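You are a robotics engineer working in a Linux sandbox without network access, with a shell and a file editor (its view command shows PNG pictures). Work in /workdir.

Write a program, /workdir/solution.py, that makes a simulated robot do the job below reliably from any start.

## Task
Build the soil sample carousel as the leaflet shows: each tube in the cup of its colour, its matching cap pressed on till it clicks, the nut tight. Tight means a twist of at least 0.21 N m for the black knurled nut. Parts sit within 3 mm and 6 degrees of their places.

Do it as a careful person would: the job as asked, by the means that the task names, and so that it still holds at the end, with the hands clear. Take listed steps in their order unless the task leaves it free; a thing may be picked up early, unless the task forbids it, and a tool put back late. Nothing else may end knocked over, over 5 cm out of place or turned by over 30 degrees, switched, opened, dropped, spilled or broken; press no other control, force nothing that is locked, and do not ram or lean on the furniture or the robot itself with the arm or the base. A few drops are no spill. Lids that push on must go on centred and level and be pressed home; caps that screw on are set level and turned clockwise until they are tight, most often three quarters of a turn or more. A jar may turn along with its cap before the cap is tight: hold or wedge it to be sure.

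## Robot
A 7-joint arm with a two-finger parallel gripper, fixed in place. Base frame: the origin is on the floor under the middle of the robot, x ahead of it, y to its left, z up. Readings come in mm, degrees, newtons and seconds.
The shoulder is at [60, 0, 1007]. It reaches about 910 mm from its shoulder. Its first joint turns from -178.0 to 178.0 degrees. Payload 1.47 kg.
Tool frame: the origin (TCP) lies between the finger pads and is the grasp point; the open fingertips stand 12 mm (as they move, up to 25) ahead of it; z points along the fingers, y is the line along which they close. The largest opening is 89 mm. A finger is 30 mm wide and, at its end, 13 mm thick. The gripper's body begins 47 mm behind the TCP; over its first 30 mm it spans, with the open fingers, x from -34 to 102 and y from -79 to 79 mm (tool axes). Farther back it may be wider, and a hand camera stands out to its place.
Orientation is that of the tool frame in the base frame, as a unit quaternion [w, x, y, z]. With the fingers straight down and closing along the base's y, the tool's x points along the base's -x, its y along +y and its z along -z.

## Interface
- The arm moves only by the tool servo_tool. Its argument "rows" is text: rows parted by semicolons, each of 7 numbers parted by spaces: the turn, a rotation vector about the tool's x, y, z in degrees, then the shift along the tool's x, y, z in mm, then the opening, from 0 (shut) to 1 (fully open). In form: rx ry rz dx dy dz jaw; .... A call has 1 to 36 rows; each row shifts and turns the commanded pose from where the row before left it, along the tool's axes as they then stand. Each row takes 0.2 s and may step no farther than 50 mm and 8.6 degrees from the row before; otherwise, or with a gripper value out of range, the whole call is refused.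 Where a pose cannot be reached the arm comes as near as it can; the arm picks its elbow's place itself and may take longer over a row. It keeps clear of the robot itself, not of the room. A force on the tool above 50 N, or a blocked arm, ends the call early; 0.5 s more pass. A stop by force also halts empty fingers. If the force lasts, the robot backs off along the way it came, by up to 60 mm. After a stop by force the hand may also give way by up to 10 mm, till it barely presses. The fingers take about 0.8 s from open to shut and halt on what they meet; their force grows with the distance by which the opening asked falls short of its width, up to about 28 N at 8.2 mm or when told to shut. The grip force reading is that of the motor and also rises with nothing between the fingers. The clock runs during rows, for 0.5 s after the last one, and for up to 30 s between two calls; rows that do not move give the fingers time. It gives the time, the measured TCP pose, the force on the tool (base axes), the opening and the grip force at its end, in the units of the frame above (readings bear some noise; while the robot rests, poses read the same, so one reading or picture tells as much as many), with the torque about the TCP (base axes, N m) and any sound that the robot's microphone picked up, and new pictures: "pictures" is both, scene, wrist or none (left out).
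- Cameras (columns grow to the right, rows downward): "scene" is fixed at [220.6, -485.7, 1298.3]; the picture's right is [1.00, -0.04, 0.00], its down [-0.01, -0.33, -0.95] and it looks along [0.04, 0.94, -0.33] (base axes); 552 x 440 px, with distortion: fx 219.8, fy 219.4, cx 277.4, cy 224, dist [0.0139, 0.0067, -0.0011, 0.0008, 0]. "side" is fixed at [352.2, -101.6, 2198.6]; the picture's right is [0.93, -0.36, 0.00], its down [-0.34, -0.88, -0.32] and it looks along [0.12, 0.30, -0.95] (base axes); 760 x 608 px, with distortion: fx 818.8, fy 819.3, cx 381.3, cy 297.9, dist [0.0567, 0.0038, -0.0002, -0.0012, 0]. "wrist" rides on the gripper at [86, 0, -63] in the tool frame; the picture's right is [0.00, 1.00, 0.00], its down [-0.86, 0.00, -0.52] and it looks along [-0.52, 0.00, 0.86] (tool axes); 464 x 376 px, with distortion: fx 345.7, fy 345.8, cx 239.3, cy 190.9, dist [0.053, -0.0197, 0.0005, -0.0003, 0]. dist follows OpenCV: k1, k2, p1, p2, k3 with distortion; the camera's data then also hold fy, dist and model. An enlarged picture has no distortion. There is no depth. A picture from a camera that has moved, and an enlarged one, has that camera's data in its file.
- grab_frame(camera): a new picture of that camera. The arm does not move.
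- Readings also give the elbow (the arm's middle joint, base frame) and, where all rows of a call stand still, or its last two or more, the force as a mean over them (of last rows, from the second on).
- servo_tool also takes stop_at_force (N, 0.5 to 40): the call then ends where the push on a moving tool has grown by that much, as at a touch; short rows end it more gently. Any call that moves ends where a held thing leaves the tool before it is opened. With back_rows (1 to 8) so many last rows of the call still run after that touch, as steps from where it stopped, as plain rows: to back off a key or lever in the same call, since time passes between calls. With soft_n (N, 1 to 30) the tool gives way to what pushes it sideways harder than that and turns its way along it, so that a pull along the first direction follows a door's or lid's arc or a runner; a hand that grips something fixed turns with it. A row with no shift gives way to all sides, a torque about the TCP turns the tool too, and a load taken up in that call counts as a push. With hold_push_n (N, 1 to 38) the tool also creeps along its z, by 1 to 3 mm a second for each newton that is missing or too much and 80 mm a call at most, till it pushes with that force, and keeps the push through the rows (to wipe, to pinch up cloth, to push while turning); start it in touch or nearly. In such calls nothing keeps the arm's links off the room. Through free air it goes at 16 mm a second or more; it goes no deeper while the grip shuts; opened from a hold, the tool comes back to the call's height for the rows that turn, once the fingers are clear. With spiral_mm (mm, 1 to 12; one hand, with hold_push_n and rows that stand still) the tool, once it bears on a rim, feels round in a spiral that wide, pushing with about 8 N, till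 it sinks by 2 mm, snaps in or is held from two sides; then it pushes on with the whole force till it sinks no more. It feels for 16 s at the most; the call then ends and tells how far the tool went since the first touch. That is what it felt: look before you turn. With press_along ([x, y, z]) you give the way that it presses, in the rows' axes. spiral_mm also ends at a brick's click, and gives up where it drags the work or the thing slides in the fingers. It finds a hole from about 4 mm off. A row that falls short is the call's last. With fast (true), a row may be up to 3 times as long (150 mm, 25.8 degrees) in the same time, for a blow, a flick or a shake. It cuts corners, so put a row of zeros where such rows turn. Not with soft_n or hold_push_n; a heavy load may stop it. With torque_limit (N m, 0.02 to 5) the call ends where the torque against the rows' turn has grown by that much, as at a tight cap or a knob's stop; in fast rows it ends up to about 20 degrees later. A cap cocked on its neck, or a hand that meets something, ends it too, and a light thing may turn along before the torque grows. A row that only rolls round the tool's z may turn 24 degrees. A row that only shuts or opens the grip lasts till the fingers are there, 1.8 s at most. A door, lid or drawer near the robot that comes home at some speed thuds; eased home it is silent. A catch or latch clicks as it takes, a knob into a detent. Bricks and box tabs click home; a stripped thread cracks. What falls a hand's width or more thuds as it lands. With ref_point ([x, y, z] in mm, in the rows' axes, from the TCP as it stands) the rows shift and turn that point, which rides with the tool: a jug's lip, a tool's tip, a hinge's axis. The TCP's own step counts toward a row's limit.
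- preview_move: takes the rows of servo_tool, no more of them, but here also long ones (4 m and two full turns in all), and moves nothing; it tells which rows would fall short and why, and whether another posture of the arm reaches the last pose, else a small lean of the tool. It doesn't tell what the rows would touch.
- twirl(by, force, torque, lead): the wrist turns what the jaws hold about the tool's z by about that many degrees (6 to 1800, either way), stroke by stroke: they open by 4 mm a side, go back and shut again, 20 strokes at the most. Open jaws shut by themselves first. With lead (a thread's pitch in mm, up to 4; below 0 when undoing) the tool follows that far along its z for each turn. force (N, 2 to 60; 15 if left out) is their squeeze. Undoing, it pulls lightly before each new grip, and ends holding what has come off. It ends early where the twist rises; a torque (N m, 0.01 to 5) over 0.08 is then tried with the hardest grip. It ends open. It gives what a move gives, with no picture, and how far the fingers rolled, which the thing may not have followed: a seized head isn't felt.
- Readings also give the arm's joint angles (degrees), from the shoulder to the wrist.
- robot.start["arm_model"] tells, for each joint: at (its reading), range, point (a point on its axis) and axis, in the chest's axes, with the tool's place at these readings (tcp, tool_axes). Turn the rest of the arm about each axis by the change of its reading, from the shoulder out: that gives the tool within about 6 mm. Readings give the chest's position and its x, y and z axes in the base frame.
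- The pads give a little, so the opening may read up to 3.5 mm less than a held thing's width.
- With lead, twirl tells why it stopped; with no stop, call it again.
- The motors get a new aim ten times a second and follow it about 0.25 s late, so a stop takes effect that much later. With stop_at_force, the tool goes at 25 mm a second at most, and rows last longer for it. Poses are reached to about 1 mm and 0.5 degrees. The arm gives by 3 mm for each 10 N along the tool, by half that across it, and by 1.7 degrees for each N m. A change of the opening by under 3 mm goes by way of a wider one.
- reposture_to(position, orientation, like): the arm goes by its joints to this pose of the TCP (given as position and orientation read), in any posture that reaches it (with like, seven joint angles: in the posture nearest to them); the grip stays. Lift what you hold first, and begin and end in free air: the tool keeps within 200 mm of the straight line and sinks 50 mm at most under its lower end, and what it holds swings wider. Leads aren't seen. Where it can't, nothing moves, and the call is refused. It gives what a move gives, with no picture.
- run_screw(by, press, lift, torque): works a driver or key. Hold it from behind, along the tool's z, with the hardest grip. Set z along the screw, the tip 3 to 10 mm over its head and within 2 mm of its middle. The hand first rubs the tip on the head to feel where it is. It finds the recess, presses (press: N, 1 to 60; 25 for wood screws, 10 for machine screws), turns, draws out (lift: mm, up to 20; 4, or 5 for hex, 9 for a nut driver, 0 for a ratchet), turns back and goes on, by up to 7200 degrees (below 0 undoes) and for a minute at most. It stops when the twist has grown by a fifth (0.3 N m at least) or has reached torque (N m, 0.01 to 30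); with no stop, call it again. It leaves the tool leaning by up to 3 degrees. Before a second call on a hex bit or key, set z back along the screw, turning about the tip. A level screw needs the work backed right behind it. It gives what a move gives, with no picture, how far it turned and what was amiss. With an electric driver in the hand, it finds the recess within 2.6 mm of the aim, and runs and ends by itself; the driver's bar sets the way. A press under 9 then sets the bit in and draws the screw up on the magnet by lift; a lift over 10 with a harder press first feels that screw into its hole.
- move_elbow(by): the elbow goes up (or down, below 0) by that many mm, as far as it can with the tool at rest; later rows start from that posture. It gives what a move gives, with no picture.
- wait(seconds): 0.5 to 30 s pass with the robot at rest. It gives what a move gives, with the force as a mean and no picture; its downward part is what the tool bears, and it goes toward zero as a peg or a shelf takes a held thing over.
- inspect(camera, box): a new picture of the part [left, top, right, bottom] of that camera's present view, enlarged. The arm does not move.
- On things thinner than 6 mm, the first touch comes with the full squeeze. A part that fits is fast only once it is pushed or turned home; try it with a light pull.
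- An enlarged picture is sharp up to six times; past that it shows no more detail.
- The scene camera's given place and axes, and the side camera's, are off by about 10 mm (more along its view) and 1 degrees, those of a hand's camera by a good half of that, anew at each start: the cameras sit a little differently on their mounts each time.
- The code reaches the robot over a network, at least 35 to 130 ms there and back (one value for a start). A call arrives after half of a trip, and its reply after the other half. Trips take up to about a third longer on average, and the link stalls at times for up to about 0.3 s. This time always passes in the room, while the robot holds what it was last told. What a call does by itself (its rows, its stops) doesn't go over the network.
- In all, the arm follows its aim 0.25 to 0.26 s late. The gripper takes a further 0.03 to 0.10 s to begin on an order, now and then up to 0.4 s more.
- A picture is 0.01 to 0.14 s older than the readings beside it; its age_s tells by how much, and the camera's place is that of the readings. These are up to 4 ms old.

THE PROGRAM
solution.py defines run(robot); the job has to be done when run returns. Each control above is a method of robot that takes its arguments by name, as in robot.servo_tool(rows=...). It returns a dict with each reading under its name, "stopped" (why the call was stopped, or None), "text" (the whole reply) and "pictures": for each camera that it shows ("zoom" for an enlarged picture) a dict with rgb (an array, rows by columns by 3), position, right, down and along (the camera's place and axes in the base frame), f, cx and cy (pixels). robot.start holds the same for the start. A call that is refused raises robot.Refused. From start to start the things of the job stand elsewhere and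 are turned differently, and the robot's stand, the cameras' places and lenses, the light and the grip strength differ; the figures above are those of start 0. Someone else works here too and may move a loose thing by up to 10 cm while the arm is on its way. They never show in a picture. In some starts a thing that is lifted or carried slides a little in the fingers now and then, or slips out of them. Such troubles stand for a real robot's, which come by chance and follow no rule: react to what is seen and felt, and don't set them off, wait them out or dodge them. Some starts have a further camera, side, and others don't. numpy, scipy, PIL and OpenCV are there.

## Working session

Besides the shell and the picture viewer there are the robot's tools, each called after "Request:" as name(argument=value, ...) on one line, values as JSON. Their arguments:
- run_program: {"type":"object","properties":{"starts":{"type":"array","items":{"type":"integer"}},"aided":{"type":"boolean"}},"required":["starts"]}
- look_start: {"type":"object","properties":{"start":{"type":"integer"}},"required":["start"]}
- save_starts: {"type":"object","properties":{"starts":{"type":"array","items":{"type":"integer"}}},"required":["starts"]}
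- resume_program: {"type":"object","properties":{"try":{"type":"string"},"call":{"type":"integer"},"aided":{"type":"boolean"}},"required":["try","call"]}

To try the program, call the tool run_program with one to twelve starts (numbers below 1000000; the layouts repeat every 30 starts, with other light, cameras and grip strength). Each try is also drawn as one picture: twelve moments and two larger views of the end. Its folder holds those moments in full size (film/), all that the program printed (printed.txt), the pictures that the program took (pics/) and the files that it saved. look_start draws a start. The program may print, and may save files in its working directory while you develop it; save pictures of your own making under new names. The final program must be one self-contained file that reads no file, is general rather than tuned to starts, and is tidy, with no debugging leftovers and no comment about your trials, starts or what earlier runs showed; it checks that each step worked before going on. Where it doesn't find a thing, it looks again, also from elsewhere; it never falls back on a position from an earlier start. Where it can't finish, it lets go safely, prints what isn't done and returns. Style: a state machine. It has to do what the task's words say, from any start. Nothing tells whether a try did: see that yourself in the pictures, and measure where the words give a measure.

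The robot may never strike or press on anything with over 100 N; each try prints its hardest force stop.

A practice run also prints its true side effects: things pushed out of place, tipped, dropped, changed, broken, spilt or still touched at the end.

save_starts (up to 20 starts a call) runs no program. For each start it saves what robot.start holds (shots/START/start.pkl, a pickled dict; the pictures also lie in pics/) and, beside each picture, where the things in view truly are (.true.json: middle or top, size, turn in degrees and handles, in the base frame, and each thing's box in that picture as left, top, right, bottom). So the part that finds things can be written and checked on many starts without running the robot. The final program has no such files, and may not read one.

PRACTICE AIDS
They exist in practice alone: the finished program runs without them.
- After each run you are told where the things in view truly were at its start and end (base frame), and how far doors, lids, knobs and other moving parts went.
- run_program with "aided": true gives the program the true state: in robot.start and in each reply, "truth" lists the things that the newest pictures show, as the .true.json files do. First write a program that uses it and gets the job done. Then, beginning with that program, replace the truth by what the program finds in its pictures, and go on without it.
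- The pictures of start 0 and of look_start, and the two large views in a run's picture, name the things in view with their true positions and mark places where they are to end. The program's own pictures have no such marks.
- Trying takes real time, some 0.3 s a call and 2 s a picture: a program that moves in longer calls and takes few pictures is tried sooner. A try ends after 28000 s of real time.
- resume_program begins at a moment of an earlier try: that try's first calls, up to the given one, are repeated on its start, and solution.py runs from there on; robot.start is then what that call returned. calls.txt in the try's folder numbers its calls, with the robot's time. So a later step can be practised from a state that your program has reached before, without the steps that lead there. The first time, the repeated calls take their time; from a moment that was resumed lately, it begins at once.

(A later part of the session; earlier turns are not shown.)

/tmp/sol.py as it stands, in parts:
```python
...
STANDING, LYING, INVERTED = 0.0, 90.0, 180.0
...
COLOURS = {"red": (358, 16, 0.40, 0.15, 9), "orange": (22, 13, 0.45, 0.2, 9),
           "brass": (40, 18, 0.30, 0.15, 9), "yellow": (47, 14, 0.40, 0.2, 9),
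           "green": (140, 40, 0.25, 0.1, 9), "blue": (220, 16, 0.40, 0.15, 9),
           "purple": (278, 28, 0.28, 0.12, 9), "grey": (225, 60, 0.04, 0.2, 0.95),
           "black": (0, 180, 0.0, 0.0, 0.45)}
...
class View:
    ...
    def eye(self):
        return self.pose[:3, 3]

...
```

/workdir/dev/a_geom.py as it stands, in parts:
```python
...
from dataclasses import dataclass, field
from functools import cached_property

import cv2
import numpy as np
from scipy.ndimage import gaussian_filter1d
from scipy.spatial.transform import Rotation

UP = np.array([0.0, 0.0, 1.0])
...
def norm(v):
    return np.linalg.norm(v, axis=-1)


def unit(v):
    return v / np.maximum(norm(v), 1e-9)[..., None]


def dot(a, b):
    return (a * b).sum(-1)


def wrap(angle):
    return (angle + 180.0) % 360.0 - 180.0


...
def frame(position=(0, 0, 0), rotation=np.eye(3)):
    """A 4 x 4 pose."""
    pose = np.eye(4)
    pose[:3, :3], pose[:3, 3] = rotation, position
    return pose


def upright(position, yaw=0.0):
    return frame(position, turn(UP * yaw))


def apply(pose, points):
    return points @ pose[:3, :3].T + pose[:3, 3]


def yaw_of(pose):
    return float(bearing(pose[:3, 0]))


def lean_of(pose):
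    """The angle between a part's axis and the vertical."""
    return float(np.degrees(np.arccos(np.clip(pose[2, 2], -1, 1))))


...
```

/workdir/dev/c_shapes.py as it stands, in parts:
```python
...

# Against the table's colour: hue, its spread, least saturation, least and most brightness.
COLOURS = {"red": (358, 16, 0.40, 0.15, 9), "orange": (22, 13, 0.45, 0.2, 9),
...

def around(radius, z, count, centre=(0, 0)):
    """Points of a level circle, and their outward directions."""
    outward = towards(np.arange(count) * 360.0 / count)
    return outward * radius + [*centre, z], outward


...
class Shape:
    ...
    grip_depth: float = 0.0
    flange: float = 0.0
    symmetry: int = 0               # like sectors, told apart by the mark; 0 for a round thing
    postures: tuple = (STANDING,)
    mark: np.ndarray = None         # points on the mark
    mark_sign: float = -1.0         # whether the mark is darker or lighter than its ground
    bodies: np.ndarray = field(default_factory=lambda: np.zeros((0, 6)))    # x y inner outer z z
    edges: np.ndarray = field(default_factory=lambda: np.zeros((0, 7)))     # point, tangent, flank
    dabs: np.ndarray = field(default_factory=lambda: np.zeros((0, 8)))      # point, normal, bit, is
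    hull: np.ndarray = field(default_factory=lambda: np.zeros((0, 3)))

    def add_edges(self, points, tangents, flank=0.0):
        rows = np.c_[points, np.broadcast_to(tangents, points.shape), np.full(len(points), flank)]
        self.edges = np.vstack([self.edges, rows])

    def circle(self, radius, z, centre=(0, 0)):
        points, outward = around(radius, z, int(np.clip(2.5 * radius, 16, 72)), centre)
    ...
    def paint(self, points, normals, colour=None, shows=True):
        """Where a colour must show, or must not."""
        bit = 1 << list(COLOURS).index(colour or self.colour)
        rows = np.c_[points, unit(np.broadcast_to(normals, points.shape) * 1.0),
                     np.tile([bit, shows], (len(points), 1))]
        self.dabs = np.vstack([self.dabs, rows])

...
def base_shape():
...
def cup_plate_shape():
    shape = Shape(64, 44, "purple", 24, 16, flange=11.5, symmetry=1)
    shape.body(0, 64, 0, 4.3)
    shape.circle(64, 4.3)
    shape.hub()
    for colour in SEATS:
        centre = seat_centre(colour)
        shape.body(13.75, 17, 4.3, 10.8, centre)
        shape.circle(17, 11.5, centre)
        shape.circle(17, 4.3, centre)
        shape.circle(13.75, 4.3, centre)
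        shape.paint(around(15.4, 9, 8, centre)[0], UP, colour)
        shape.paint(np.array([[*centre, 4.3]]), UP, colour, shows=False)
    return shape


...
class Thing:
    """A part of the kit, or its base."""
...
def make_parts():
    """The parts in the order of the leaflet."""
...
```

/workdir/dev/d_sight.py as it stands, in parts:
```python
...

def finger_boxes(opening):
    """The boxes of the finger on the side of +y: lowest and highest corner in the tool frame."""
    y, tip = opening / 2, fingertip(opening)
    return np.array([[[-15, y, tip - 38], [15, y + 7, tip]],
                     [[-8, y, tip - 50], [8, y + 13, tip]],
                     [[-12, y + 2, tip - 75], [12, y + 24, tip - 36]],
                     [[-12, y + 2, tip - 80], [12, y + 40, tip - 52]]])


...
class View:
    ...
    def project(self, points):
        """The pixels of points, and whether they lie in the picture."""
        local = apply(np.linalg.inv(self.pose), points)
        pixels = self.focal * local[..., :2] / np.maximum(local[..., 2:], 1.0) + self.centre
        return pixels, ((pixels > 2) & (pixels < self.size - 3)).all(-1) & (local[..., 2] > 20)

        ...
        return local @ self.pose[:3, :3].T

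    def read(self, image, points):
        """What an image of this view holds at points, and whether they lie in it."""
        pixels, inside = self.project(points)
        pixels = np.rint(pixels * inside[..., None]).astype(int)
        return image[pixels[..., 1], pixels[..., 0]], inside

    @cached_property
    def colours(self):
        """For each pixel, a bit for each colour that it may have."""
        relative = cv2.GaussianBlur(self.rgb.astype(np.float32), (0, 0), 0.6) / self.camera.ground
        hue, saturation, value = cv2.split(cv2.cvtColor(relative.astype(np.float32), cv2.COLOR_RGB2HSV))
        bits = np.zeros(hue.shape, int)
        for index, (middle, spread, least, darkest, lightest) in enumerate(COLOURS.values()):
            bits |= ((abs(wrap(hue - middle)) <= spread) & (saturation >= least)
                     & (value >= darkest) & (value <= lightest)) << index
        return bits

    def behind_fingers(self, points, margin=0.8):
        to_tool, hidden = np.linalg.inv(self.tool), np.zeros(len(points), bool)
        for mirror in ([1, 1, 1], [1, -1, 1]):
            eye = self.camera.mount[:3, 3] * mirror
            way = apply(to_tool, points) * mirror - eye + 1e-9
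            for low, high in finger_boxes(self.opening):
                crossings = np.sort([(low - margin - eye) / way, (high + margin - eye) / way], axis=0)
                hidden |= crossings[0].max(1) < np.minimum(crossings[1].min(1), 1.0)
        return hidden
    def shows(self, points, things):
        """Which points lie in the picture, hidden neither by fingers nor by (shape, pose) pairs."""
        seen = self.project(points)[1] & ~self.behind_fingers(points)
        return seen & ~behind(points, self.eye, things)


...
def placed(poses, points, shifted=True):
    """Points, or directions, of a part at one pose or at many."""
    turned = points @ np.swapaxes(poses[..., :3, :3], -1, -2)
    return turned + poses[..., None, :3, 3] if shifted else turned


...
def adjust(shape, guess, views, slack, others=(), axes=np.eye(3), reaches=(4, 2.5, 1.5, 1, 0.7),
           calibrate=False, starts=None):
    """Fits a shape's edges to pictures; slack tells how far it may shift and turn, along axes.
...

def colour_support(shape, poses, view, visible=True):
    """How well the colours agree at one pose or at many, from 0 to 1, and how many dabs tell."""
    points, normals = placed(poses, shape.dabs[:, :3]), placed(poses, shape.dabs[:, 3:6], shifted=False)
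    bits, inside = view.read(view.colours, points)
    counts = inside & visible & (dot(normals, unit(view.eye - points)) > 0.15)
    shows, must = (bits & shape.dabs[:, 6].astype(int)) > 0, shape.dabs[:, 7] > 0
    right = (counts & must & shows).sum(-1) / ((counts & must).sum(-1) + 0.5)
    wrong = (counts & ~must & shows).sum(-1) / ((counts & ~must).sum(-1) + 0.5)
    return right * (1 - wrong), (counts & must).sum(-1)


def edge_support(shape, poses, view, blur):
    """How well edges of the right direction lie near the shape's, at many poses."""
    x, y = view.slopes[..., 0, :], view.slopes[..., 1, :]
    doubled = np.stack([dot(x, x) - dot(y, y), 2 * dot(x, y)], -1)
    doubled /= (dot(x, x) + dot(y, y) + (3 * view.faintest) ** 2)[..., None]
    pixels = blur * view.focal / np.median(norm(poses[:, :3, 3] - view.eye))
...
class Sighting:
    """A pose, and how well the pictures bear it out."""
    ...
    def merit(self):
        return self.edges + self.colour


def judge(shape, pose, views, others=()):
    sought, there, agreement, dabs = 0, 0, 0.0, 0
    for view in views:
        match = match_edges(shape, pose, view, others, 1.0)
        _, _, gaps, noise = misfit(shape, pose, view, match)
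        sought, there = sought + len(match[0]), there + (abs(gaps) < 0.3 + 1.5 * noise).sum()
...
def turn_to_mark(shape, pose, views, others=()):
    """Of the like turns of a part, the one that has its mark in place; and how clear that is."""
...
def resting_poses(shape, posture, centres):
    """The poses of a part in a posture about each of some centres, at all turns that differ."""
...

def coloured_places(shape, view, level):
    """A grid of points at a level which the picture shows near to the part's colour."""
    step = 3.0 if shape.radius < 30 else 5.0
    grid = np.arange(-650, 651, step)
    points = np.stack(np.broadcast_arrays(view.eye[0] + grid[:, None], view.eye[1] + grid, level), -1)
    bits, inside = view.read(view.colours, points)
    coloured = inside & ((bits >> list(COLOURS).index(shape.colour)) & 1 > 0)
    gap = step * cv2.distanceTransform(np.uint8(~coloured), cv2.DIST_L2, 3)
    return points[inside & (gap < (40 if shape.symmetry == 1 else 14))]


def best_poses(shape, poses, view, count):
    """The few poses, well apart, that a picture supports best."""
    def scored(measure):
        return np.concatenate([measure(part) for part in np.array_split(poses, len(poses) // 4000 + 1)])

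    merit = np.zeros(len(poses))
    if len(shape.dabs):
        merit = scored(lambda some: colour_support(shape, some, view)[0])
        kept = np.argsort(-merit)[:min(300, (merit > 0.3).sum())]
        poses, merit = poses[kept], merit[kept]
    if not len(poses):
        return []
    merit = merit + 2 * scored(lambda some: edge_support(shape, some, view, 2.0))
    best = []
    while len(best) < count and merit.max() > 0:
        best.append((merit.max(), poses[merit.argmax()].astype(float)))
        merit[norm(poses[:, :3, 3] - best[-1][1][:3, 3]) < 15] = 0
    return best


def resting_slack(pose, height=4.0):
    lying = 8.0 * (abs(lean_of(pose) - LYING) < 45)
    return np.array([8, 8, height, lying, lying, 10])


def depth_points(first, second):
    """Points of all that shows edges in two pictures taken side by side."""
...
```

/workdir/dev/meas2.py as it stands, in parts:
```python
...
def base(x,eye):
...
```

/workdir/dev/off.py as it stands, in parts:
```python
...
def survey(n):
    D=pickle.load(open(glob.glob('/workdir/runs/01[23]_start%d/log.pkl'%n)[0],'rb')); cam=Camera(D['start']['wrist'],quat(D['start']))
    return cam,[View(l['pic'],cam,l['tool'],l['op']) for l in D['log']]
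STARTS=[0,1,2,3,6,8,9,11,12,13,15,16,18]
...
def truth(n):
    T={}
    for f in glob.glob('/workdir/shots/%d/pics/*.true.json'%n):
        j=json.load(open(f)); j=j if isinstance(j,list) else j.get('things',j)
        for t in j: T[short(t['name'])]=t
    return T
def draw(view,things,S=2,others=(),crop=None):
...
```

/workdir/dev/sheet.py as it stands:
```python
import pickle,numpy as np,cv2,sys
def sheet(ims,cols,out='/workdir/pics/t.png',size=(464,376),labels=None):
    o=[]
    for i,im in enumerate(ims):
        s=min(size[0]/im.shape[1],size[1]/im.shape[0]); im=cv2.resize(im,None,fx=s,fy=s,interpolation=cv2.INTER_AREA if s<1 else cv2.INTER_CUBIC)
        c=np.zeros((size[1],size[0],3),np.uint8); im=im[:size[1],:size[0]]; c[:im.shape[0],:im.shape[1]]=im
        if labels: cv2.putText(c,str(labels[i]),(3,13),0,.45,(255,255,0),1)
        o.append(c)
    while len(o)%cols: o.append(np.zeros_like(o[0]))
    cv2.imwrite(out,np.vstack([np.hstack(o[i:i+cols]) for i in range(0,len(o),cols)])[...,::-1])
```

View /workdir/pics/t.png

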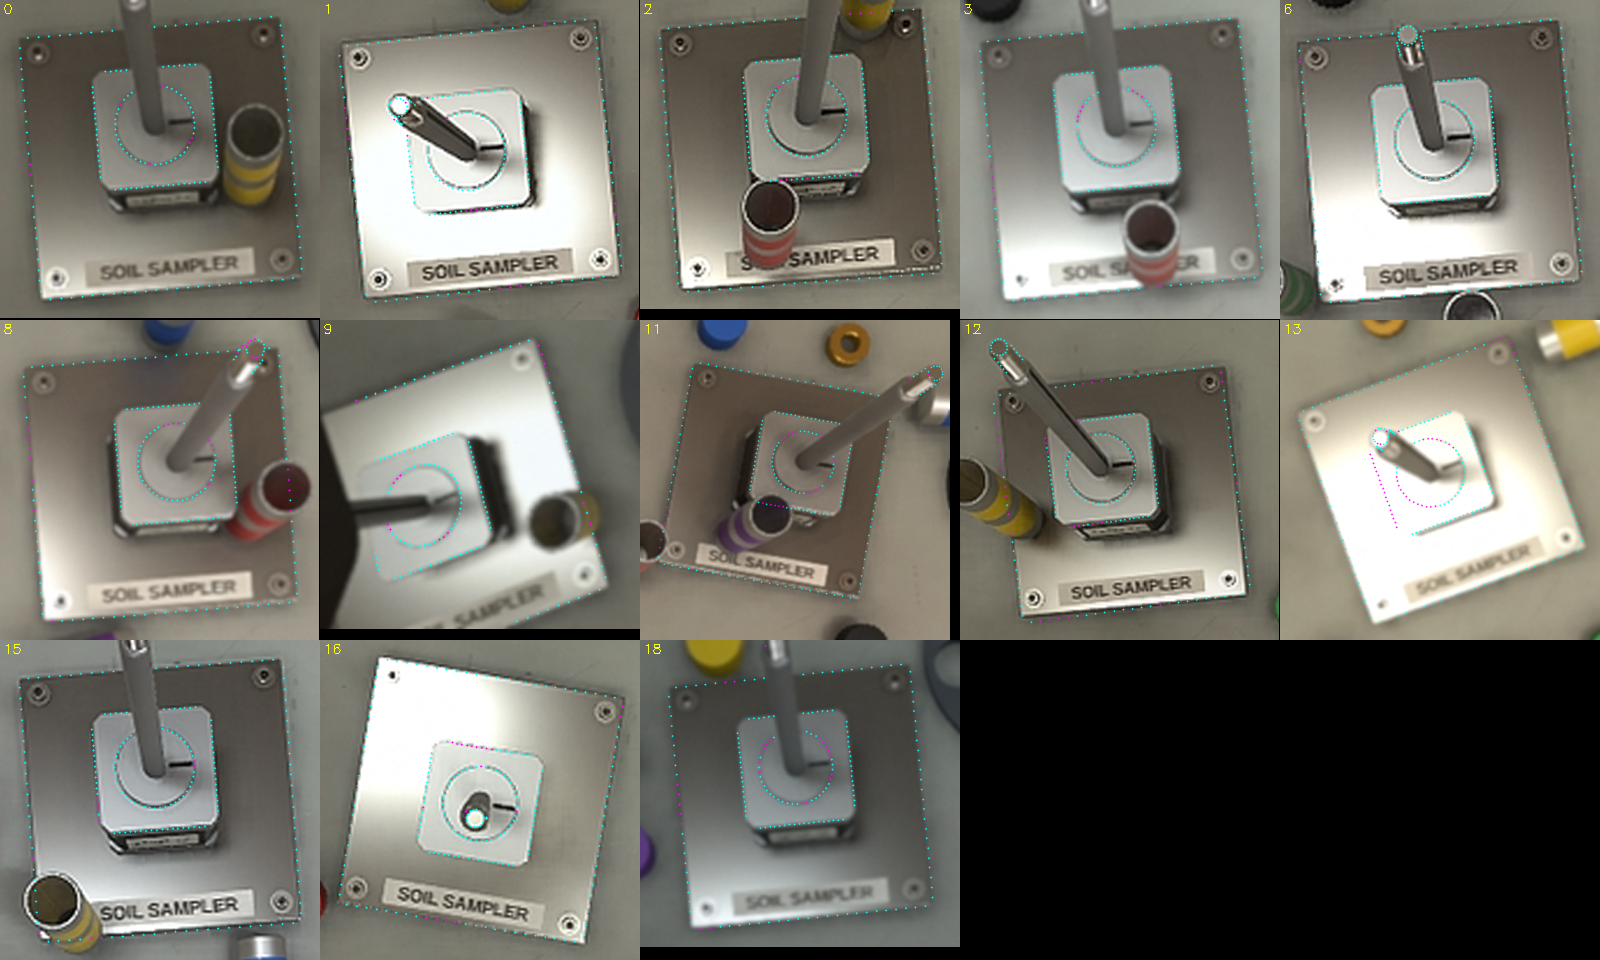

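```bash
cd /workdir && cat > dev/e_scene.py <<'EOF'


# ---------------------------------------------------------------------------------------------
# The scene: where the things are, as far as the pictures tell
# ---------------------------------------------------------------------------------------------

CELL = 8.0


def showing(views, point):
    return [view for view in views if view.project(point)[1]]


def distinct(candidates, count):
    """The best of some (merit, pose) pairs, without repeats."""
    kept = []
    for _, pose in sorted(candidates, key=lambda candidate: -candidate[0]):
        if len(kept) < count and all(norm(pose[:3, 3] - other[:3, 3]) > 10 or pose[:3, 2] @ other[:3, 2] < 0.9
                                     for other in kept):
            kept.append(pose)
    return kept


class Scene:
    def __init__(self, shoulder):
        self.shoulder = shoulder
        self.base = Thing("base", base_shape())
        self.parts = make_parts()
        self.clutter = np.zeros((0, 3))     # points of the things that are no part of the kit
        self.floor_space = np.zeros((0, 3))  # x, y and the distance to where the bare table ends

    @property
    def table(self):
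        return self.base.pose[2, 3]

    @property
    def spindle(self):
        return self.base.pose[:2, 3]

    def named(self, name):
        return next(part for part in self.parts if part.name == name)

    def place_of(self, part):
        return self.base.pose @ part.seat

    def others(self, *left_out):
        return [(thing.shape, thing.pose) for thing in (self.base, *self.parts)
                if thing.pose is not None and thing not in left_out]

    def obstacles(self, *left_out):
        return np.vstack([self.clutter, *(apply(pose, shape.hull) for shape, pose in self.others(*left_out))])

    def find_base(self, views, cloud):
        """Seeks the base under whatever stands about as high as its motor."""
        shape = self.base.shape
        cloud = cloud[norm(cloud[:, :2] - self.shoulder[:2]) > 250]
        counts, levels = np.histogram(cloud[:, 2], self.shoulder[2] + np.arange(-500, 0, 2.0))
        level = levels[gaussian_filter1d(counts * 1.0, 2).argmax()]
        tops = np.unique(np.rint(cloud[abs(cloud[:, 2] - level - 42) < 12, :2] / 6), axis=0) * 6
        grid = self.shoulder[:2] + np.mgrid[-720:721:5, -720:721:5].reshape(2, -1).T
        grid = grid[cKDTree(tops).query_ball_point(grid, 40, return_length=True) > 20]
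        feet = np.c_[grid, np.full(len(grid), level - 6)]
        candidates = []
        for view in views:
            poses = resting_poses(shape, STANDING, feet[view.project(feet)[1]] + UP * shape.height / 2)
            candidates += [(merit, pose, view) for merit, pose in best_poses(shape, poses, view, 2)]
        sightings = [judge(shape, adjust(shape, pose, [view], resting_slack(pose, 8)), [view])
                     for _, pose, view in sorted(candidates, key=lambda candidate: -candidate[0])[:6]]
        best = max(sightings, key=lambda sighting: sighting.tally, default=None)
        self.base.pose = best.pose if best and best.good else None

    def base_in(self, view):
        """Where one picture shows the base, were the camera mounted as it is taken to be."""
        shape, pose = self.base.shape, self.base.pose
        shifts = np.mgrid[-30:31:3, -30:31:3, -12:13:6].reshape(3, -1).T
        poses = np.tile(pose, (len(shifts), 1, 1))
        poses[:, :3, 3] += shifts
        start = poses[edge_support(shape, poses, view, 1.5).argmax()]
        return adjust(shape, start, [view], (8, 8, 8, 1, 1, 3))

    def calibrate(self, views):
        """Fits the base and the camera's mount to pictures from many sides; gives the support."""
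        shape = self.base.shape
        pairs = [(view, self.base_in(view)) for view in views]
        pairs = [(view, pose) for view, pose in pairs if judge(shape, pose, [view]).good]
        if len(pairs) < 4:
            return None
        views, starts = map(list, zip(*pairs))
        pose = adjust(shape, self.base.pose, views, (20, 20, 20, 0, 0, 5), calibrate=True, starts=starts,
                      reaches=(1, 1.5, 1, 0.7, 0.7))
        self.base.pose, self.base_mark = turn_to_mark(shape, pose, views)
        return judge(shape, self.base.pose, views)

    def learn_ground(self, views):
        """Takes the table's colour, about the base, as the measure of all colours."""
        ring = np.vstack([around(r, self.table, 90, self.spindle)[0] for r in range(110, 230, 15)])
        samples = np.vstack([view.read(view.rgb, ring)[0][view.shows(ring, [])] for view in views]) * 1.0
        pale = samples[np.ptp(samples, axis=1) < 0.35 * samples.max(1)]
        views[0].camera.ground = np.median(pale / pale.mean(1, keepdims=True), axis=0) * np.median(pale)

    def sight(self, part, guess, views, height=4.0):
        """Fits a part that rests somewhere, and settles which end of it is which."""
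        shape, others = part.shape, self.others(part)
        views = showing(views, apply(guess, UP * shape.height / 2))
        if not views:
            return Sighting(guess, 0, 0, 0)
        pose = adjust(shape, guess, views, resting_slack(guess, height), others)
        sighting = judge(shape, pose, views, others)
        if INVERTED in shape.postures:
            flipped = pose @ frame(UP * shape.bodies[0, 4:].sum(), np.diag([1.0, -1, -1]))
            flipped = adjust(shape, flipped, views, resting_slack(guess, height), others, reaches=(1.5, 1, 0.7))
            sighting = max(sighting, judge(shape, flipped, views, others), key=lambda option: option.tally)
        return sighting

    def search(self, part, views, levels=(0,)):
        """Seeks a part all over some pictures, at rest on levels above the table."""
        shape, candidates = part.shape, []
        for view, level, posture in product(views[::2], levels, shape.postures[:2]):
            rest = shape.radius if posture == LYING else shape.height / 2
            places = coloured_places(shape, view, self.table + level + rest + 2)
            candidates += best_poses(shape, resting_poses(shape, posture, places), view, 2)
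        sightings = [self.sight(part, pose, views) for pose in distinct(candidates, 5)]
        return sorted(sightings, key=lambda sighting: -sighting.merit)

    def map_clutter(self, cloud):
        """Keeps, of the points above the table, the solid clumps that are no part of the kit."""
        cloud = cloud[(cloud[:, 2] > self.table + 6) & (norm(cloud[:, :2] - self.shoulder[:2]) < 1150)]
        cloud = cloud[norm(cloud[:, :2] - self.spindle) > 75]
        cloud = cloud[cKDTree(self.obstacles()).query(cloud)[0] > 12]
        cells, which, counts = np.unique(np.rint(cloud / CELL), axis=0, return_inverse=True, return_counts=True)
        points = np.stack([np.bincount(which.ravel(), axis) for axis in cloud.T], 1) / counts[:, None]
        points = points[counts >= 4]
        tree = cKDTree(points)
        _, clumps = connected_components(tree.sparse_distance_matrix(tree, 2 * CELL))
        self.clutter = points[np.bincount(clumps)[clumps] >= 20]

    def map_table(self, views):
        """Finds how far the table reaches about each point of it."""
        steps = np.arange(-900, 901, CELL)
        grid = np.stack(np.meshgrid(self.shoulder[0] + steps, self.shoulder[1] + steps, [self.table]), -1)
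        points = grid.reshape(-1, 3)
        bare = cKDTree(self.obstacles()[len(self.clutter):, :2]).query(points[:, :2])[0] < 2 * CELL
        for view in views:
            colour, inside = view.read(cv2.GaussianBlur(view.rgb, (0, 0), 1.5) / view.camera.ground, points)
            bare |= inside & (np.ptp(colour, axis=1) < 0.15 * colour.max(1)) & (colour.mean(1) > 0.5)
        bare = binary_fill_holes(bare.reshape(grid.shape[:2]))
        room = CELL * cv2.distanceTransform(np.uint8(bare), cv2.DIST_L2, 5).ravel()
        self.floor_space = np.c_[points[:, :2], room][room > 0]
EOF
python3 - <<'EOF'
import re
p='/workdir/dev/a_geom.py'; s=open(p).read()
s=s.replace("from functools import cached_property\n","from functools import cached_property\nfrom itertools import product\n").replace("from scipy.ndimage import gaussian_filter1d\n","from scipy.ndimage import binary_fill_holes, gaussian_filter1d\nfrom scipy.sparse.csgraph import connected_components\nfrom scipy.spatial import cKDTree\n")
open(p,'w').write(s)
p='/workdir/dev/d_sight.py'; s=open(p).read()
s=s.replace("""        return self.edges + self.colour

""","""        return self.edges + self.colour

    @property
    def tally(self):
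        \"\"\"Like merit, but it grows with the number of edges that the pose explains.\"\"\"
        return (self.edges - 0.45) * self.count * self.colour

""")
s=s.replace("""    merit = np.zeros(len(poses))
    if len(shape.dabs):
""","""    merit = np.zeros(len(poses))
    if len(poses) and len(shape.dabs):
""")
open(p,'w').write(s)
EOF
cat > dev/t.py <<'EOF'
from off import *
import multiprocessing as mp
def prep(n):
    cam,V=survey(n); sc=Scene(np.array([60,0,1007.])); X=np.vstack([depth_points(a,b) for a,b in zip(V[::2],V[1::2])])
    sc.find_base(V[::2],X); m0=cam.mount; t0=time.time()
    s=sc.calibrate(showing(V,sc.base.pose[:3,3])); sc.learn_ground(V)
    print(n,sc.base.pose[:3,3].round(1),round(yaw_of(sc.base.pose),1),'e%.2f'%s.edges,'mark %.2f'%sc.base_mark,(np.linalg.inv(m0)@cam.mount)[:3,3].round(1),cam.ground.round(),'%.1f'%(time.time()-t0))
    pickle.dump((cam.mount,cam.ground,sc.base.pose),open('/tmp/cal%d.pkl'%n,'wb'))
if __name__=='__main__':
    with mp.Pool(2) as p: p.map(prep,STARTS,1)
    print(list(truth(0).values())[0])
EOF
cd dev && OMP_NUM_THREADS=1 OPENBLAS_NUM_THREADS=1 python3 t.py
```

```text
0 [502.1 404.6 737.9] -44.8 e0.94 mark 2.05 [-0.8 -4.6 13.3] [110. 107.  95.] 2.2
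2 [534.3 369.1 741.1] -45.0 e0.90 mark 6.61 [-1.8  6.7 15.3] [126. 123. 108.] 2.8
8 [538.2 297.3 745.8] -45.2 e0.89 mark 2.02 [ 5.3 -0.6 -0.9] [138. 134. 121.] 1.5
11 [641.8 -71.  737.7] -90.0 e0.88 mark 3.15 [ 6.2 -7.4  7.9] [148. 139. 121.] 1.9
13 [ 540.9 -117.3  740.3] -89.4 e0.85 mark 1.62 [ 7.6 -2.8 -0.1] [140. 135. 115.] 1.5
16 [490.6  83.1 731.9] -89.6 e0.97 mark 6.78 [ 0.4 -4.4 -4. ] [117. 118. 107.] 1.7
1 [396.8 371.6 736.8] -44.6 e0.98 mark 8.29 [ 1.6 -2.6  1.3] [119. 116. 104.] 1.2
3 [503.6 404.5 736. ] -44.9 e0.90 mark 2.43 [ 0.8  0.3 11.5] [137. 141. 133.] 2.5
6 [467.7 365.7 740.4] -45.2 e0.95 mark 7.34 [8.  4.1 0.2] [116. 113. 104.] 1.8
9 [574.2 401.1 740.2] -44.8 e0.84 mark 1.11 [1.3 2.2 6.6] [108. 109.  98.] 1.7
12 [433.5 475.1 733.1] -45.0 e0.94 mark 5.99 [-5.5 -2.7 -0.8] [109. 107.  93.] 2.0
15 [502.4 405.5 733.1] -44.9 e0.96 mark 7.94 [-2.2 -2.  10.4] [138. 142. 137.] 2.6
18 [498.3 401.7 737.4] -44.9 e0.84 mark 1.83 [-1.3 -0.4  7.8] [108. 113. 109.] 1.9
{'name': 'brass collar', 'centre': [499.0, 246.0, 744.0], 'size': [28.0, 28.0, 9.0], 'yaw': -73.0, 'tilt': 0, 'foot_top_z': [740.0, 749.0], 'box': [338, 296, 345, 302]}
```

```bash
cd /workdir && cat > dev/t.py <<'EOF'
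from off import *
import multiprocessing as mp
def prep(n):
    cam,V=survey(n); sc=Scene(np.array([60,0,1007.])); X=np.vstack([depth_points(a,b) for a,b in zip(V[::2],V[1::2])])
    sc.find_base(V[::2],X); W=showing(V,sc.base.pose[:3,3]); P=[(v,sc.base_in(v)) for v in W]; P=[(v,p) for v,p in P if judge(sc.base.shape,p,[v]).good]
    g=sc.base.pose.copy(); g[2,3]=740; sc.base.pose=adjust(sc.base.shape,g,[v for v,p in P],(20,20,0,0,0,5),calibrate=True,starts=[p for v,p in P],reaches=(1,1.5,1,.7)); sc.base.pose=turn_to_mark(sc.base.shape,sc.base.pose,W)[0]; sc.learn_ground(V)
    pickle.dump((cam.mount,cam.ground,sc.base.pose),open('/tmp/cal%d.pkl'%n,'wb'))
if __name__=='__main__':
    with mp.Pool(2) as p: p.map(prep,STARTS,1)
EOF
cat >> dev/off.py <<'EOF'
def calibrated(n):
    cam,V=survey(n); sc=Scene(np.array([60,0,1007.])); cam.mount,cam.ground,sc.base.pose=pickle.load(open('/tmp/cal%d.pkl'%n,'rb')); return cam,V,sc
def centre(part,pose): return apply(pose,UP*part.shape.height/2)
EOF
cat > dev/t_find.py <<'EOF'
from off import *
import multiprocessing as mp
def one(n):
    cam,V,sc=calibrated(n); T=truth(n); out=[]; t0=time.time(); ims=[]
    for part in sc.parts:
        S=sc.search(part,V); t=T.get(part.name)
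        if not S: out.append('%s NONE'%part.name); continue
        s=S[0]; c=centre(part,s.pose); err=norm(c-t['centre']) if t else -1
        rival=next((r for r in S[1:] if norm(centre(part,r.pose)-c)>15),None)
        part.pose=s.pose; bad=err>(7 if part.name=='star' else 4) or not s.good or (t and abs(lean_of(s.pose)-t['tilt'])>10 and part.name!='collar')
        if bad or s.merit<1.45 or (rival and rival.merit>s.merit-.4):
            out.append('%s%s err%.1f lean%.0f e%.2f c%.2f riv%s'%('BAD ' if bad else '',part.name,err,lean_of(s.pose),s.edges,s.colour,rival and '(%.2f %.2f)'%(rival.edges,rival.colour)))
            v=min(showing(V,c),key=lambda v:norm(v.project(c)[0]-v.centre)); ims.append(('%d %s'%(n,part.name),draw(v,[(part.shape,s.pose)],5,crop=1.6)))
    pickle.dump([p.pose for p in sc.parts],open('/tmp/parts%d.pkl'%n,'wb'))
    print(n,'%.0fs'%(time.time()-t0),' | '.join(out),flush=True); return ims
if __name__=='__main__':
    with mp.Pool(2) as p: R=sum(p.map(one,[int(a) for a in sys.argv[1:]] or STARTS,1),[])
    R=[r for r in R if r[1].size][:32]
    if R: sheet([r[1] for r in R],8,size=(200,200),labels=[r[0] for r in R])
EOF
mv dev/t_find.py dev/tfind.py; cd dev && export OMP_NUM_THREADS=1 OPENBLAS_NUM_THREADS=1; python3 t.py && python3 tfind.py
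```

```text
1 271s BAD collar err4.2 lean0 e0.95 c0.91 riv(0.85 0.39) | cup plate err3.1 lean0 e0.77 c1.00 riv(0.44 1.00) | BAD guide plate err5.5 lean0 e0.85 c0.95 riv(0.33 0.52) | BAD yellow tube err5.1 lean0 e0.87 c0.85 riv(0.49 0.19) | BAD blue tube err3.7 lean0 e0.91 c0.37 riv(0.59 0.38) | BAD purple tube err4.6 lean0 e0.92 c0.69 riv(0.49 0.22) | BAD green cap err4.8 lean0 e0.96 c0.97 riv(0.79 0.55) | BAD blue cap err5.5 lean0 e0.73 c0.89 riv(0.55 0.49) | BAD star err7.5 lean0 e0.96 c0.97 riv(0.57 0.39) | BAD nut err1052.1 lean91 e0.70 c0.09 riv(0.43 0.28)
0 279s green tube err1.9 lean0 e0.74 c0.57 riv(0.52 0.54) | purple tube err2.4 lean0 e0.76 c0.68 riv(0.54 0.21) | blue cap err2.6 lean0 e0.87 c0.94 riv(0.57 0.89) | BAD nut err313.5 lean90 e0.34 c0.13 riv(0.32 0.09)
Still running in the background as job /tmp/bash_jobs.1000/8f41f46151e5 (pid 2400)./tmp/sol.py:798: RuntimeWarning: overflow encountered in multiply
  gap = step * cv2.distanceTransform(np.uint8(~coloured), cv2.DIST_L2, 3)
/tmp/sol.py:798: RuntimeWarning: overflow encountered in multiply
  gap = step * cv2.distanceTransform(np.uint8(~coloured), cv2.DIST_L2, 3)
```

View /workdir/pics/t.png

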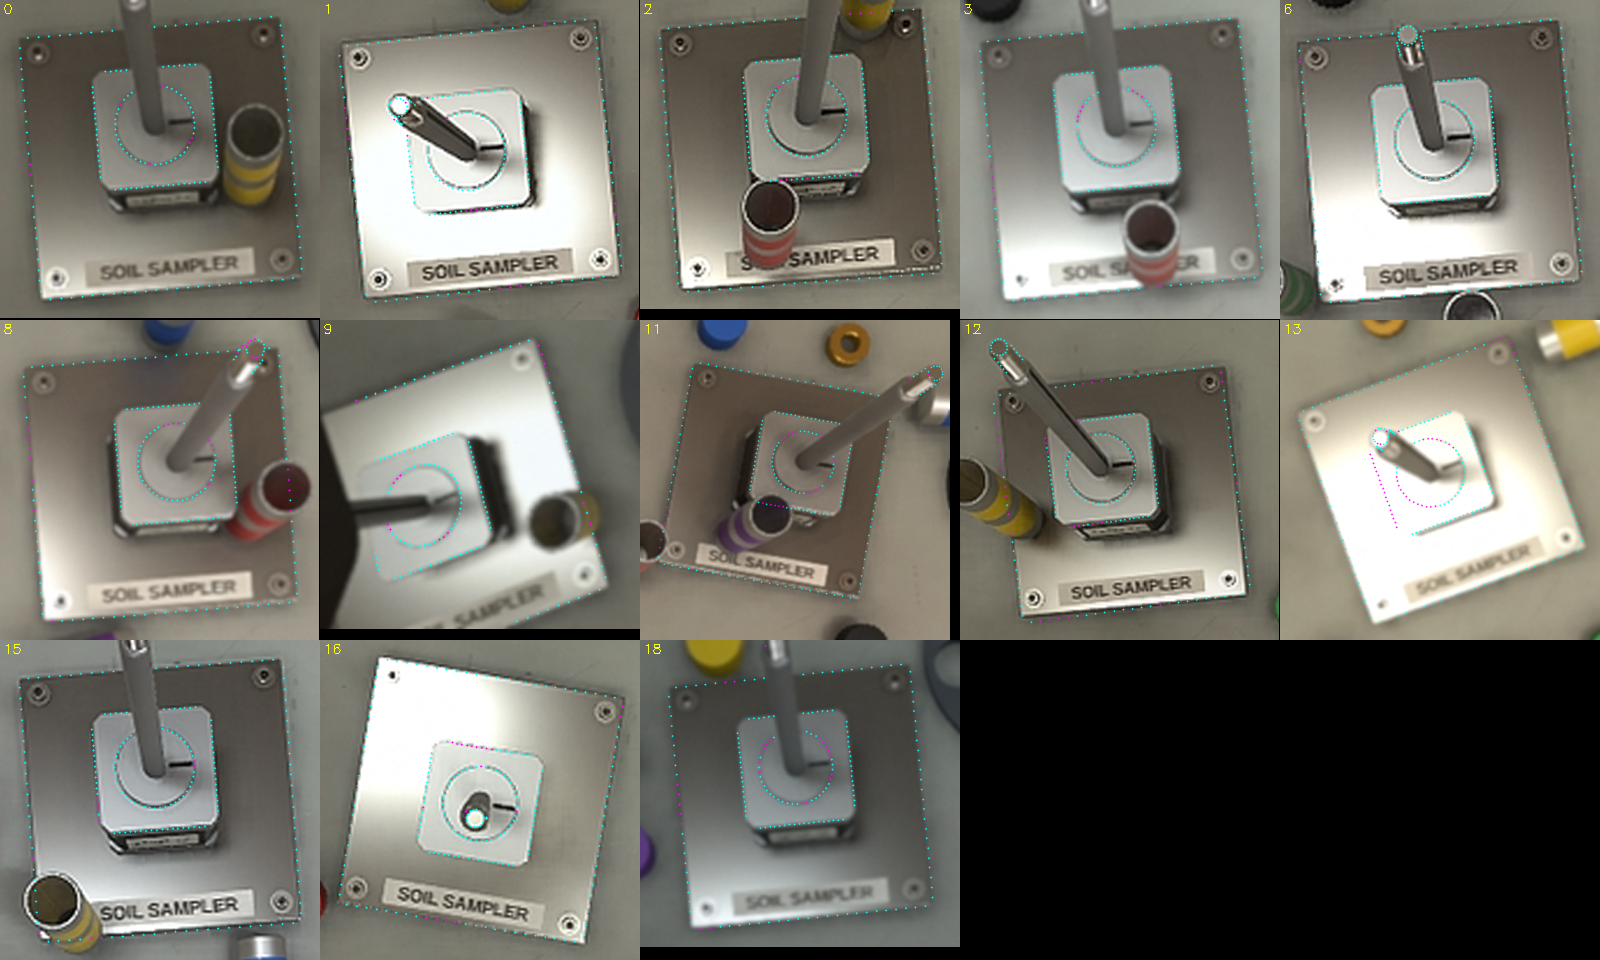

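```bash
kill -- -$(cat /tmp/bash_jobs.1000/8f41f46151e5/pid); cd /workdir && cat > dev/t.py <<'EOF'
from off import *
import collections
S=collections.defaultdict(list)
for n in STARTS:
    cam,V,sc=calibrated(n); T=truth(n)
    for part in sc.parts:
        t=T.get(part.name)
        if not t or t['tilt']>5: continue
        g=upright(np.array(t['centre'])-UP*part.shape.height/2,t['yaw']); W=showing(V,g[:3,3]); pose=adjust(part.shape,g,W,(4,4,2,0,0,2),reaches=(5,3,2,1)); d=part.shape.dabs; d=d[(d[:,7]>0)&(d[:,6]==1<<list(COLOURS).index(part.shape.colour))]
        P=apply(pose,d[:,:3]); N=d[:,3:6]@pose[:3,:3].T; C=[]
        for v in W:
            ok=v.shows(P,[(part.shape,pose)])&(dot(N,unit(v.eye-P))>.15); C.append(v.read(v.rgb,P)[0][ok]/cam.ground)
        C=np.vstack(C).astype(np.float32); S[part.name].append(cv2.cvtColor(C[None],cv2.COLOR_RGB2HSV)[0])
    for nm,pts in (('table',np.vstack([around(r,740,60,sc.spindle)[0] for r in (130,180,230)])),):
        C=np.vstack([v.read(v.rgb,pts)[0][v.shows(pts,[])] for v in V])/cam.ground; h=cv2.cvtColor(C[None].astype(np.float32),cv2.COLOR_RGB2HSV)[0]; S[nm].append(h[h[:,1]<.25])
for k,L in S.items():
    A=np.vstack(L); mid=np.degrees(np.angle(np.exp(1j*np.radians(A[:,0])).mean()))%360; f=lambda a:np.percentile(a,[5,25,50,75,95]).round(2).tolist(); M=np.array([np.median(np.c_[wrap(l[:,0]-mid)+mid,l[:,1:]],0) for l in L])
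    print(k,'H',np.percentile(wrap(A[:,0]-mid)+mid,[5,25,50,75,95]).round().astype(int).tolist(),'S',f(A[:,1].astype(float)),'V',f(A[:,2].astype(float)),'| med range',M.min(0).round(2),M.max(0).round(2))
EOF
cd dev && python3 t.py
```

```text
Traceback (most recent call last):
  File "/workdir/dev/t.py", line 13, in <module>
    C=np.vstack(C).astype(np.float32); S[part.name].append(cv2.cvtColor(C[None],cv2.COLOR_RGB2HSV)[0])
                                                           ~~~~~~~~~~~~^^^^^^^^^^^^^^^^^^^^^^^^^^^
cv2.error: OpenCV(4.12.0) /io/opencv/modules/imgproc/src/color.cpp:199: error: (-215:Assertion failed) !_src.empty() in function 'cvtColor'
```

```bash
cd /workdir && sed -i 's/shape.paint(around(15.4, 9, 8, centre)\[0\], UP, colour)/shape.paint(around(15.4, 10.8, 8, centre)[0], UP, colour)/' dev/c_shapes.py && cd dev && python3 t.py
```

```text
collar H [35, 37, 38, 40, 55] S [0.17, 0.54, 0.65, 0.69, 0.75] V [0.52, 0.86, 1.12, 1.53, 1.94] | med range [37.07  0.57  0.89] [40.1   0.7   1.68]
cup plate H [252, 266, 268, 269, 271] S [0.1, 0.38, 0.44, 0.49, 0.55] V [0.68, 0.88, 0.97, 1.05, 1.19] | med range [2.6051e+02 1.7000e-01 8.6000e-01] [269.82   0.49   1.06]
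guide plate H [220, 224, 227, 230, 235] S [0.11, 0.13, 0.13, 0.15, 0.16] V [0.51, 0.58, 0.61, 0.64, 0.7] | med range [2.2418e+02 1.3000e-01 5.9000e-01] [2.295e+02 1.400e-01 6.400e-01]
yellow tube H [41, 44, 46, 47, 51] S [0.13, 0.41, 0.55, 0.7, 0.82] V [0.55, 0.75, 0.88, 1.02, 1.18] | med range [43.63  0.36  0.72] [47.87  0.67  1.01]
green tube H [119, 131, 135, 139, 153] S [0.1, 0.26, 0.4, 0.51, 0.63] V [0.42, 0.53, 0.62, 0.7, 0.81] | med range [127.1    0.25   0.49] [142.06   0.51   0.73]
blue tube H [221, 222, 224, 226, 236] S [0.16, 0.33, 0.48, 0.62, 0.73] V [0.54, 0.65, 0.73, 0.85, 1.0] | med range [221.82   0.31   0.66] [227.75   0.66   0.91]
purple tube H [258, 269, 273, 278, 313] S [0.05, 0.25, 0.4, 0.51, 0.58] V [0.43, 0.55, 0.63, 0.73, 0.86] | med range [2.6873e+02 1.9000e-01 5.0000e-01] [279.4    0.54   0.73]
red tube H [-2, 0, 2, 3, 8] S [0.12, 0.4, 0.54, 0.66, 0.73] V [0.53, 0.66, 0.75, 0.87, 1.0] | med range [0.96 0.38 0.68] [3.68 0.65 0.91]
yellow cap H [45, 47, 48, 48, 49] S [0.55, 0.67, 0.71, 0.76, 0.83] V [0.63, 1.43, 1.51, 1.59, 1.69] | med range [46.67  0.61  1.44] [48.86  0.81  1.59]
green cap H [133, 140, 140, 141, 142] S [0.37, 0.52, 0.58, 0.62, 0.67] V [0.48, 1.01, 1.07, 1.12, 1.21] | med range [139.85   0.45   0.97] [141.33   0.65   1.14]
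blue cap H [222, 222, 223, 224, 225] S [0.37, 0.61, 0.64, 0.7, 0.74] V [0.54, 1.19, 1.31, 1.39, 1.5] | med range [222.56   0.6    1.2 ] [224.13   0.68   1.46]
purple cap H [268, 269, 270, 271, 273] S [0.4, 0.51, 0.55, 0.6, 0.61] V [0.49, 1.07, 1.17, 1.25, 1.34] | med range [268.86   0.49   1.06] [271.24   0.6    1.33]
red cap H [357, 358, 359, 360, 363] S [0.51, 0.61, 0.64, 0.67, 0.72] V [0.58, 1.21, 1.35, 1.45, 1.52] | med range [357.91   0.6    1.22] [359.67   0.71   1.47]
star H [20, 23, 25, 26, 27] S [0.61, 0.74, 0.82, 0.87, 0.91] V [1.24, 1.46, 1.56, 1.63, 1.72] | med range [22.44  0.74  1.41] [26.59  0.91  1.66]
nut H [174, 230, 246, 270, 403] S [0.02, 0.05, 0.06, 0.08, 0.11] V [0.16, 0.27, 0.33, 0.38, 0.47] | med range [2.3123e+02 5.0000e-02 2.4000e-01] [2.6315e+02 9.0000e-02 3.7000e-01]
table H [2, 63, 164, 231, 328] S [0.0, 0.01, 0.01, 0.03, 0.13] V [0.58, 0.9, 1.02, 1.09, 1.21] | med range [1.5061e+02 1.0000e-02 1.0100e+00] [1.8256e+02 2.0000e-02 1.0400e+00]
```

```bash
cd /workdir && cat > dev/ed.py <<'EOF'
import re,glob
def sub(mod,old,new,count=1):
    p=glob.glob('/workdir/dev/%s_*.py'%mod)[0]; s=open(p).read()
    assert s.count(old)>=1,('missing',old[:70]); assert count!=1 or s.count(old)==1,('many',old[:70])
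    open(p,'w').write(s.replace(old,new))
def redef(mod,name,new):
    """replace a def/class (with decorators) by name; name may be Class.method"""
    import ast
    p=glob.glob('/workdir/dev/%s_*.py'%mod)[0]; s=open(p).read(); L=s.split('\n'); node=ast.parse(s)
    for n in name.split('.'): node=next(x for x in node.body if getattr(x,'name',None)==n)
    a=min([node.lineno]+[d.lineno for d in node.decorator_list])-1; b=node.end_lineno
    if not new.strip():
        while a>0 and not L[a-1].strip(): a-=1
    L[a:b]=new.strip('\n').split('\n') if new.strip() else []
    open(p,'w').write('\n'.join(L))
EOF
cd dev && python3 - <<'EOF'
from ed import *
s=open('c_shapes.py').read(); a=s.index("# Against the table's colour"); b=s.index("\n\ndef around")
s=s[:a]+'''# Against the table's colour: hue, its spread, and the least saturation that counts in full.
HUES = {"red": (0, 13, 0.2), "orange": (24, 9, 0.5), "brass": (38, 9, 0.3), "yellow": (47, 9, 0.2),
        "green": (137, 30, 0.15), "blue": (223, 14, 0.22), "purple": (272, 22, 0.15),
        "grey": (227, 28, 0.08)}
COLOURS = [*HUES, "black"]
'''+s[b:]; open('c_shapes.py','w').write(s)
sub('c','''        bit = 1 << list(COLOURS).index(colour or self.colour)
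''','')
sub('c','np.tile([bit, shows], (len(points), 1))','np.tile([COLOURS.index(colour or self.colour), shows], (len(points), 1))')
sub('c','# point, normal, bit, is','# point, normal, colour, shows')
redef('d','View.colours','''
    @cached_property
    def colours(self):
        """How strongly each pixel shows each colour; it counts in full from CLEAR on."""
        relative = np.float32(cv2.GaussianBlur(self.rgb, (0, 0), 0.7) / self.camera.ground)
        hue, saturation, value = cv2.split(cv2.cvtColor(relative, cv2.COLOR_RGB2HSV))
        layers = [saturation / least * (abs(wrap(hue - middle)) < spread) * (value > 0.2)
                  for middle, spread, least in HUES.values()]
        layers[COLOURS.index("grey")] *= (value < 0.95) & (saturation < 0.3)
        layers.append((0.62 - value) / 0.17 * (saturation < 0.35))
        return np.uint8(np.clip(CLEAR * np.stack(layers, -1), 0, 255))
''')
sub('d','''def finger_boxes''','''CLEAR = 32


def finger_boxes''')
redef('d','View.read','''
    def read(self, image, points, *layers):
        """What an image of this view holds at points, and whether they lie in it."""
        pixels, inside = self.project(points)
        pixels = np.rint(pixels * inside[..., None]).astype(int)
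        return image[(pixels[..., 1], pixels[..., 0], *layers)], inside
''')
redef('d','colour_support','''
def colour_support(shape, poses, view, visible=True):
    """How well the colours agree at one pose or at many, from 0 to 1, and how many dabs tell."""
    points, normals = placed(poses, shape.dabs[:, :3]), placed(poses, shape.dabs[:, 3:6], shifted=False)
    strength, inside = view.read(view.colours, points, shape.dabs[:, 6].astype(int))
    counts = inside & visible & (dot(normals, unit(view.eye - points)) > 0.15)
    must, must_not = counts & (shape.dabs[:, 7] > 0), counts & (shape.dabs[:, 7] == 0)

    def mean(values, where):
        return (values * where).sum(-1) / (where.sum(-1) + 0.3)

    usual = np.maximum(mean(strength, must), CLEAR)[..., None]
    right = mean(np.minimum(strength / CLEAR, 1), must)
    wrong = mean(np.clip(2 * strength / usual - 0.6, 0, 1), must_not)
    return right * (1 - wrong), must.sum(-1)
''')
redef('d','coloured_places','''
def coloured_places(shape, view, level):
    """Points at a level which the picture shows near to a patch that may be the part."""
    def distance_to(mask):
        return cv2.distanceTransform(np.uint8(~mask), cv2.DIST_L2, 3).clip(0, 1e4) * pixel

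    pixel = (view.eye[2] - level) / max(-view.pose[2, 2], 0.5) / view.focal
    coloured = view.colours[..., COLOURS.index(shape.colour)] > 0.8 * CLEAR
    small = shape.radius < 30
    too_wide = distance_to(distance_to(~coloured) > 30) < 36
    near = distance_to(distance_to(~coloured | too_wide) > 2) < (40 if shape.symmetry == 1 else 12)
    step = max((3.0 if small else 5.0) / pixel, 1.0)
    pixels = np.mgrid[0:view.size[0] - 1:step, 0:view.size[1] - 1:step].reshape(2, -1).T
    rays = view.rays(pixels[near[pixels[:, 1].astype(int), pixels[:, 0].astype(int)]])
    rays = rays[unit(rays)[:, 2] < -0.5]
    points = view.eye + rays * (level - view.eye[2]) / rays[:, 2:]
    return points[~view.behind_fingers(points, 3.0)]
''')
redef('e','Scene.search','''
    def search(self, part, views, levels=(0,), postures=(STANDING, LYING)):
        """Seeks a part all over some pictures, at rest on levels above the table; the best first."""
        shape, candidates = part.shape, []
        for view, level, posture in product(views[::2], levels, set(postures) & set(shape.postures)):
            rest = shape.radius if posture == LYING else shape.height / 2
            places = coloured_places(shape, view, self.table + level + rest + 2)
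            places = places[norm(places[:, :2] - self.shoulder[:2]) < 950]
            candidates += best_poses(shape, resting_poses(shape, posture, places), view, 2)
        sightings = [self.sight(part, pose, views) for pose in distinct(candidates, 4)]
        return sorted(sightings, key=lambda sighting: -sighting.merit)
''')
s=open('tfind.py').read().replace("S=sc.search(part,V);","t1=time.time(); S=sc.search(part,V,postures=(0,90) if 'tube' in part.name else (0,)); TT.append(round(time.time()-t1,1));").replace("ims=[]\n","ims=[]; TT=[]\n").replace("err>(7 if part.name=='star' else 4)","err>9").replace("' | '.join(out)","TT if len(sys.argv)>1 else '',' | '.join(out)"); open('tfind.py','w').write(s)
EOF
export OMP_NUM_THREADS=1 OPENBLAS_NUM_THREADS=1; timeout 400 python3 tfind.py 0 1
```

```text
1 56s [2.1, 6.0, 4.1, 5.9, 5.2, 4.2, 4.1, 6.1, 2.4, 2.6, 3.0, 2.8, 2.8, 2.4, 2.9] 
0 58s [2.5, 4.9, 2.8, 4.6, 5.3, 4.5, 5.2, 7.7, 2.8, 3.6, 4.1, 3.1, 2.3, 1.9, 3.0] BAD green tube err758.8 lean180 e0.27 c0.66 riv(0.35 0.41)
```

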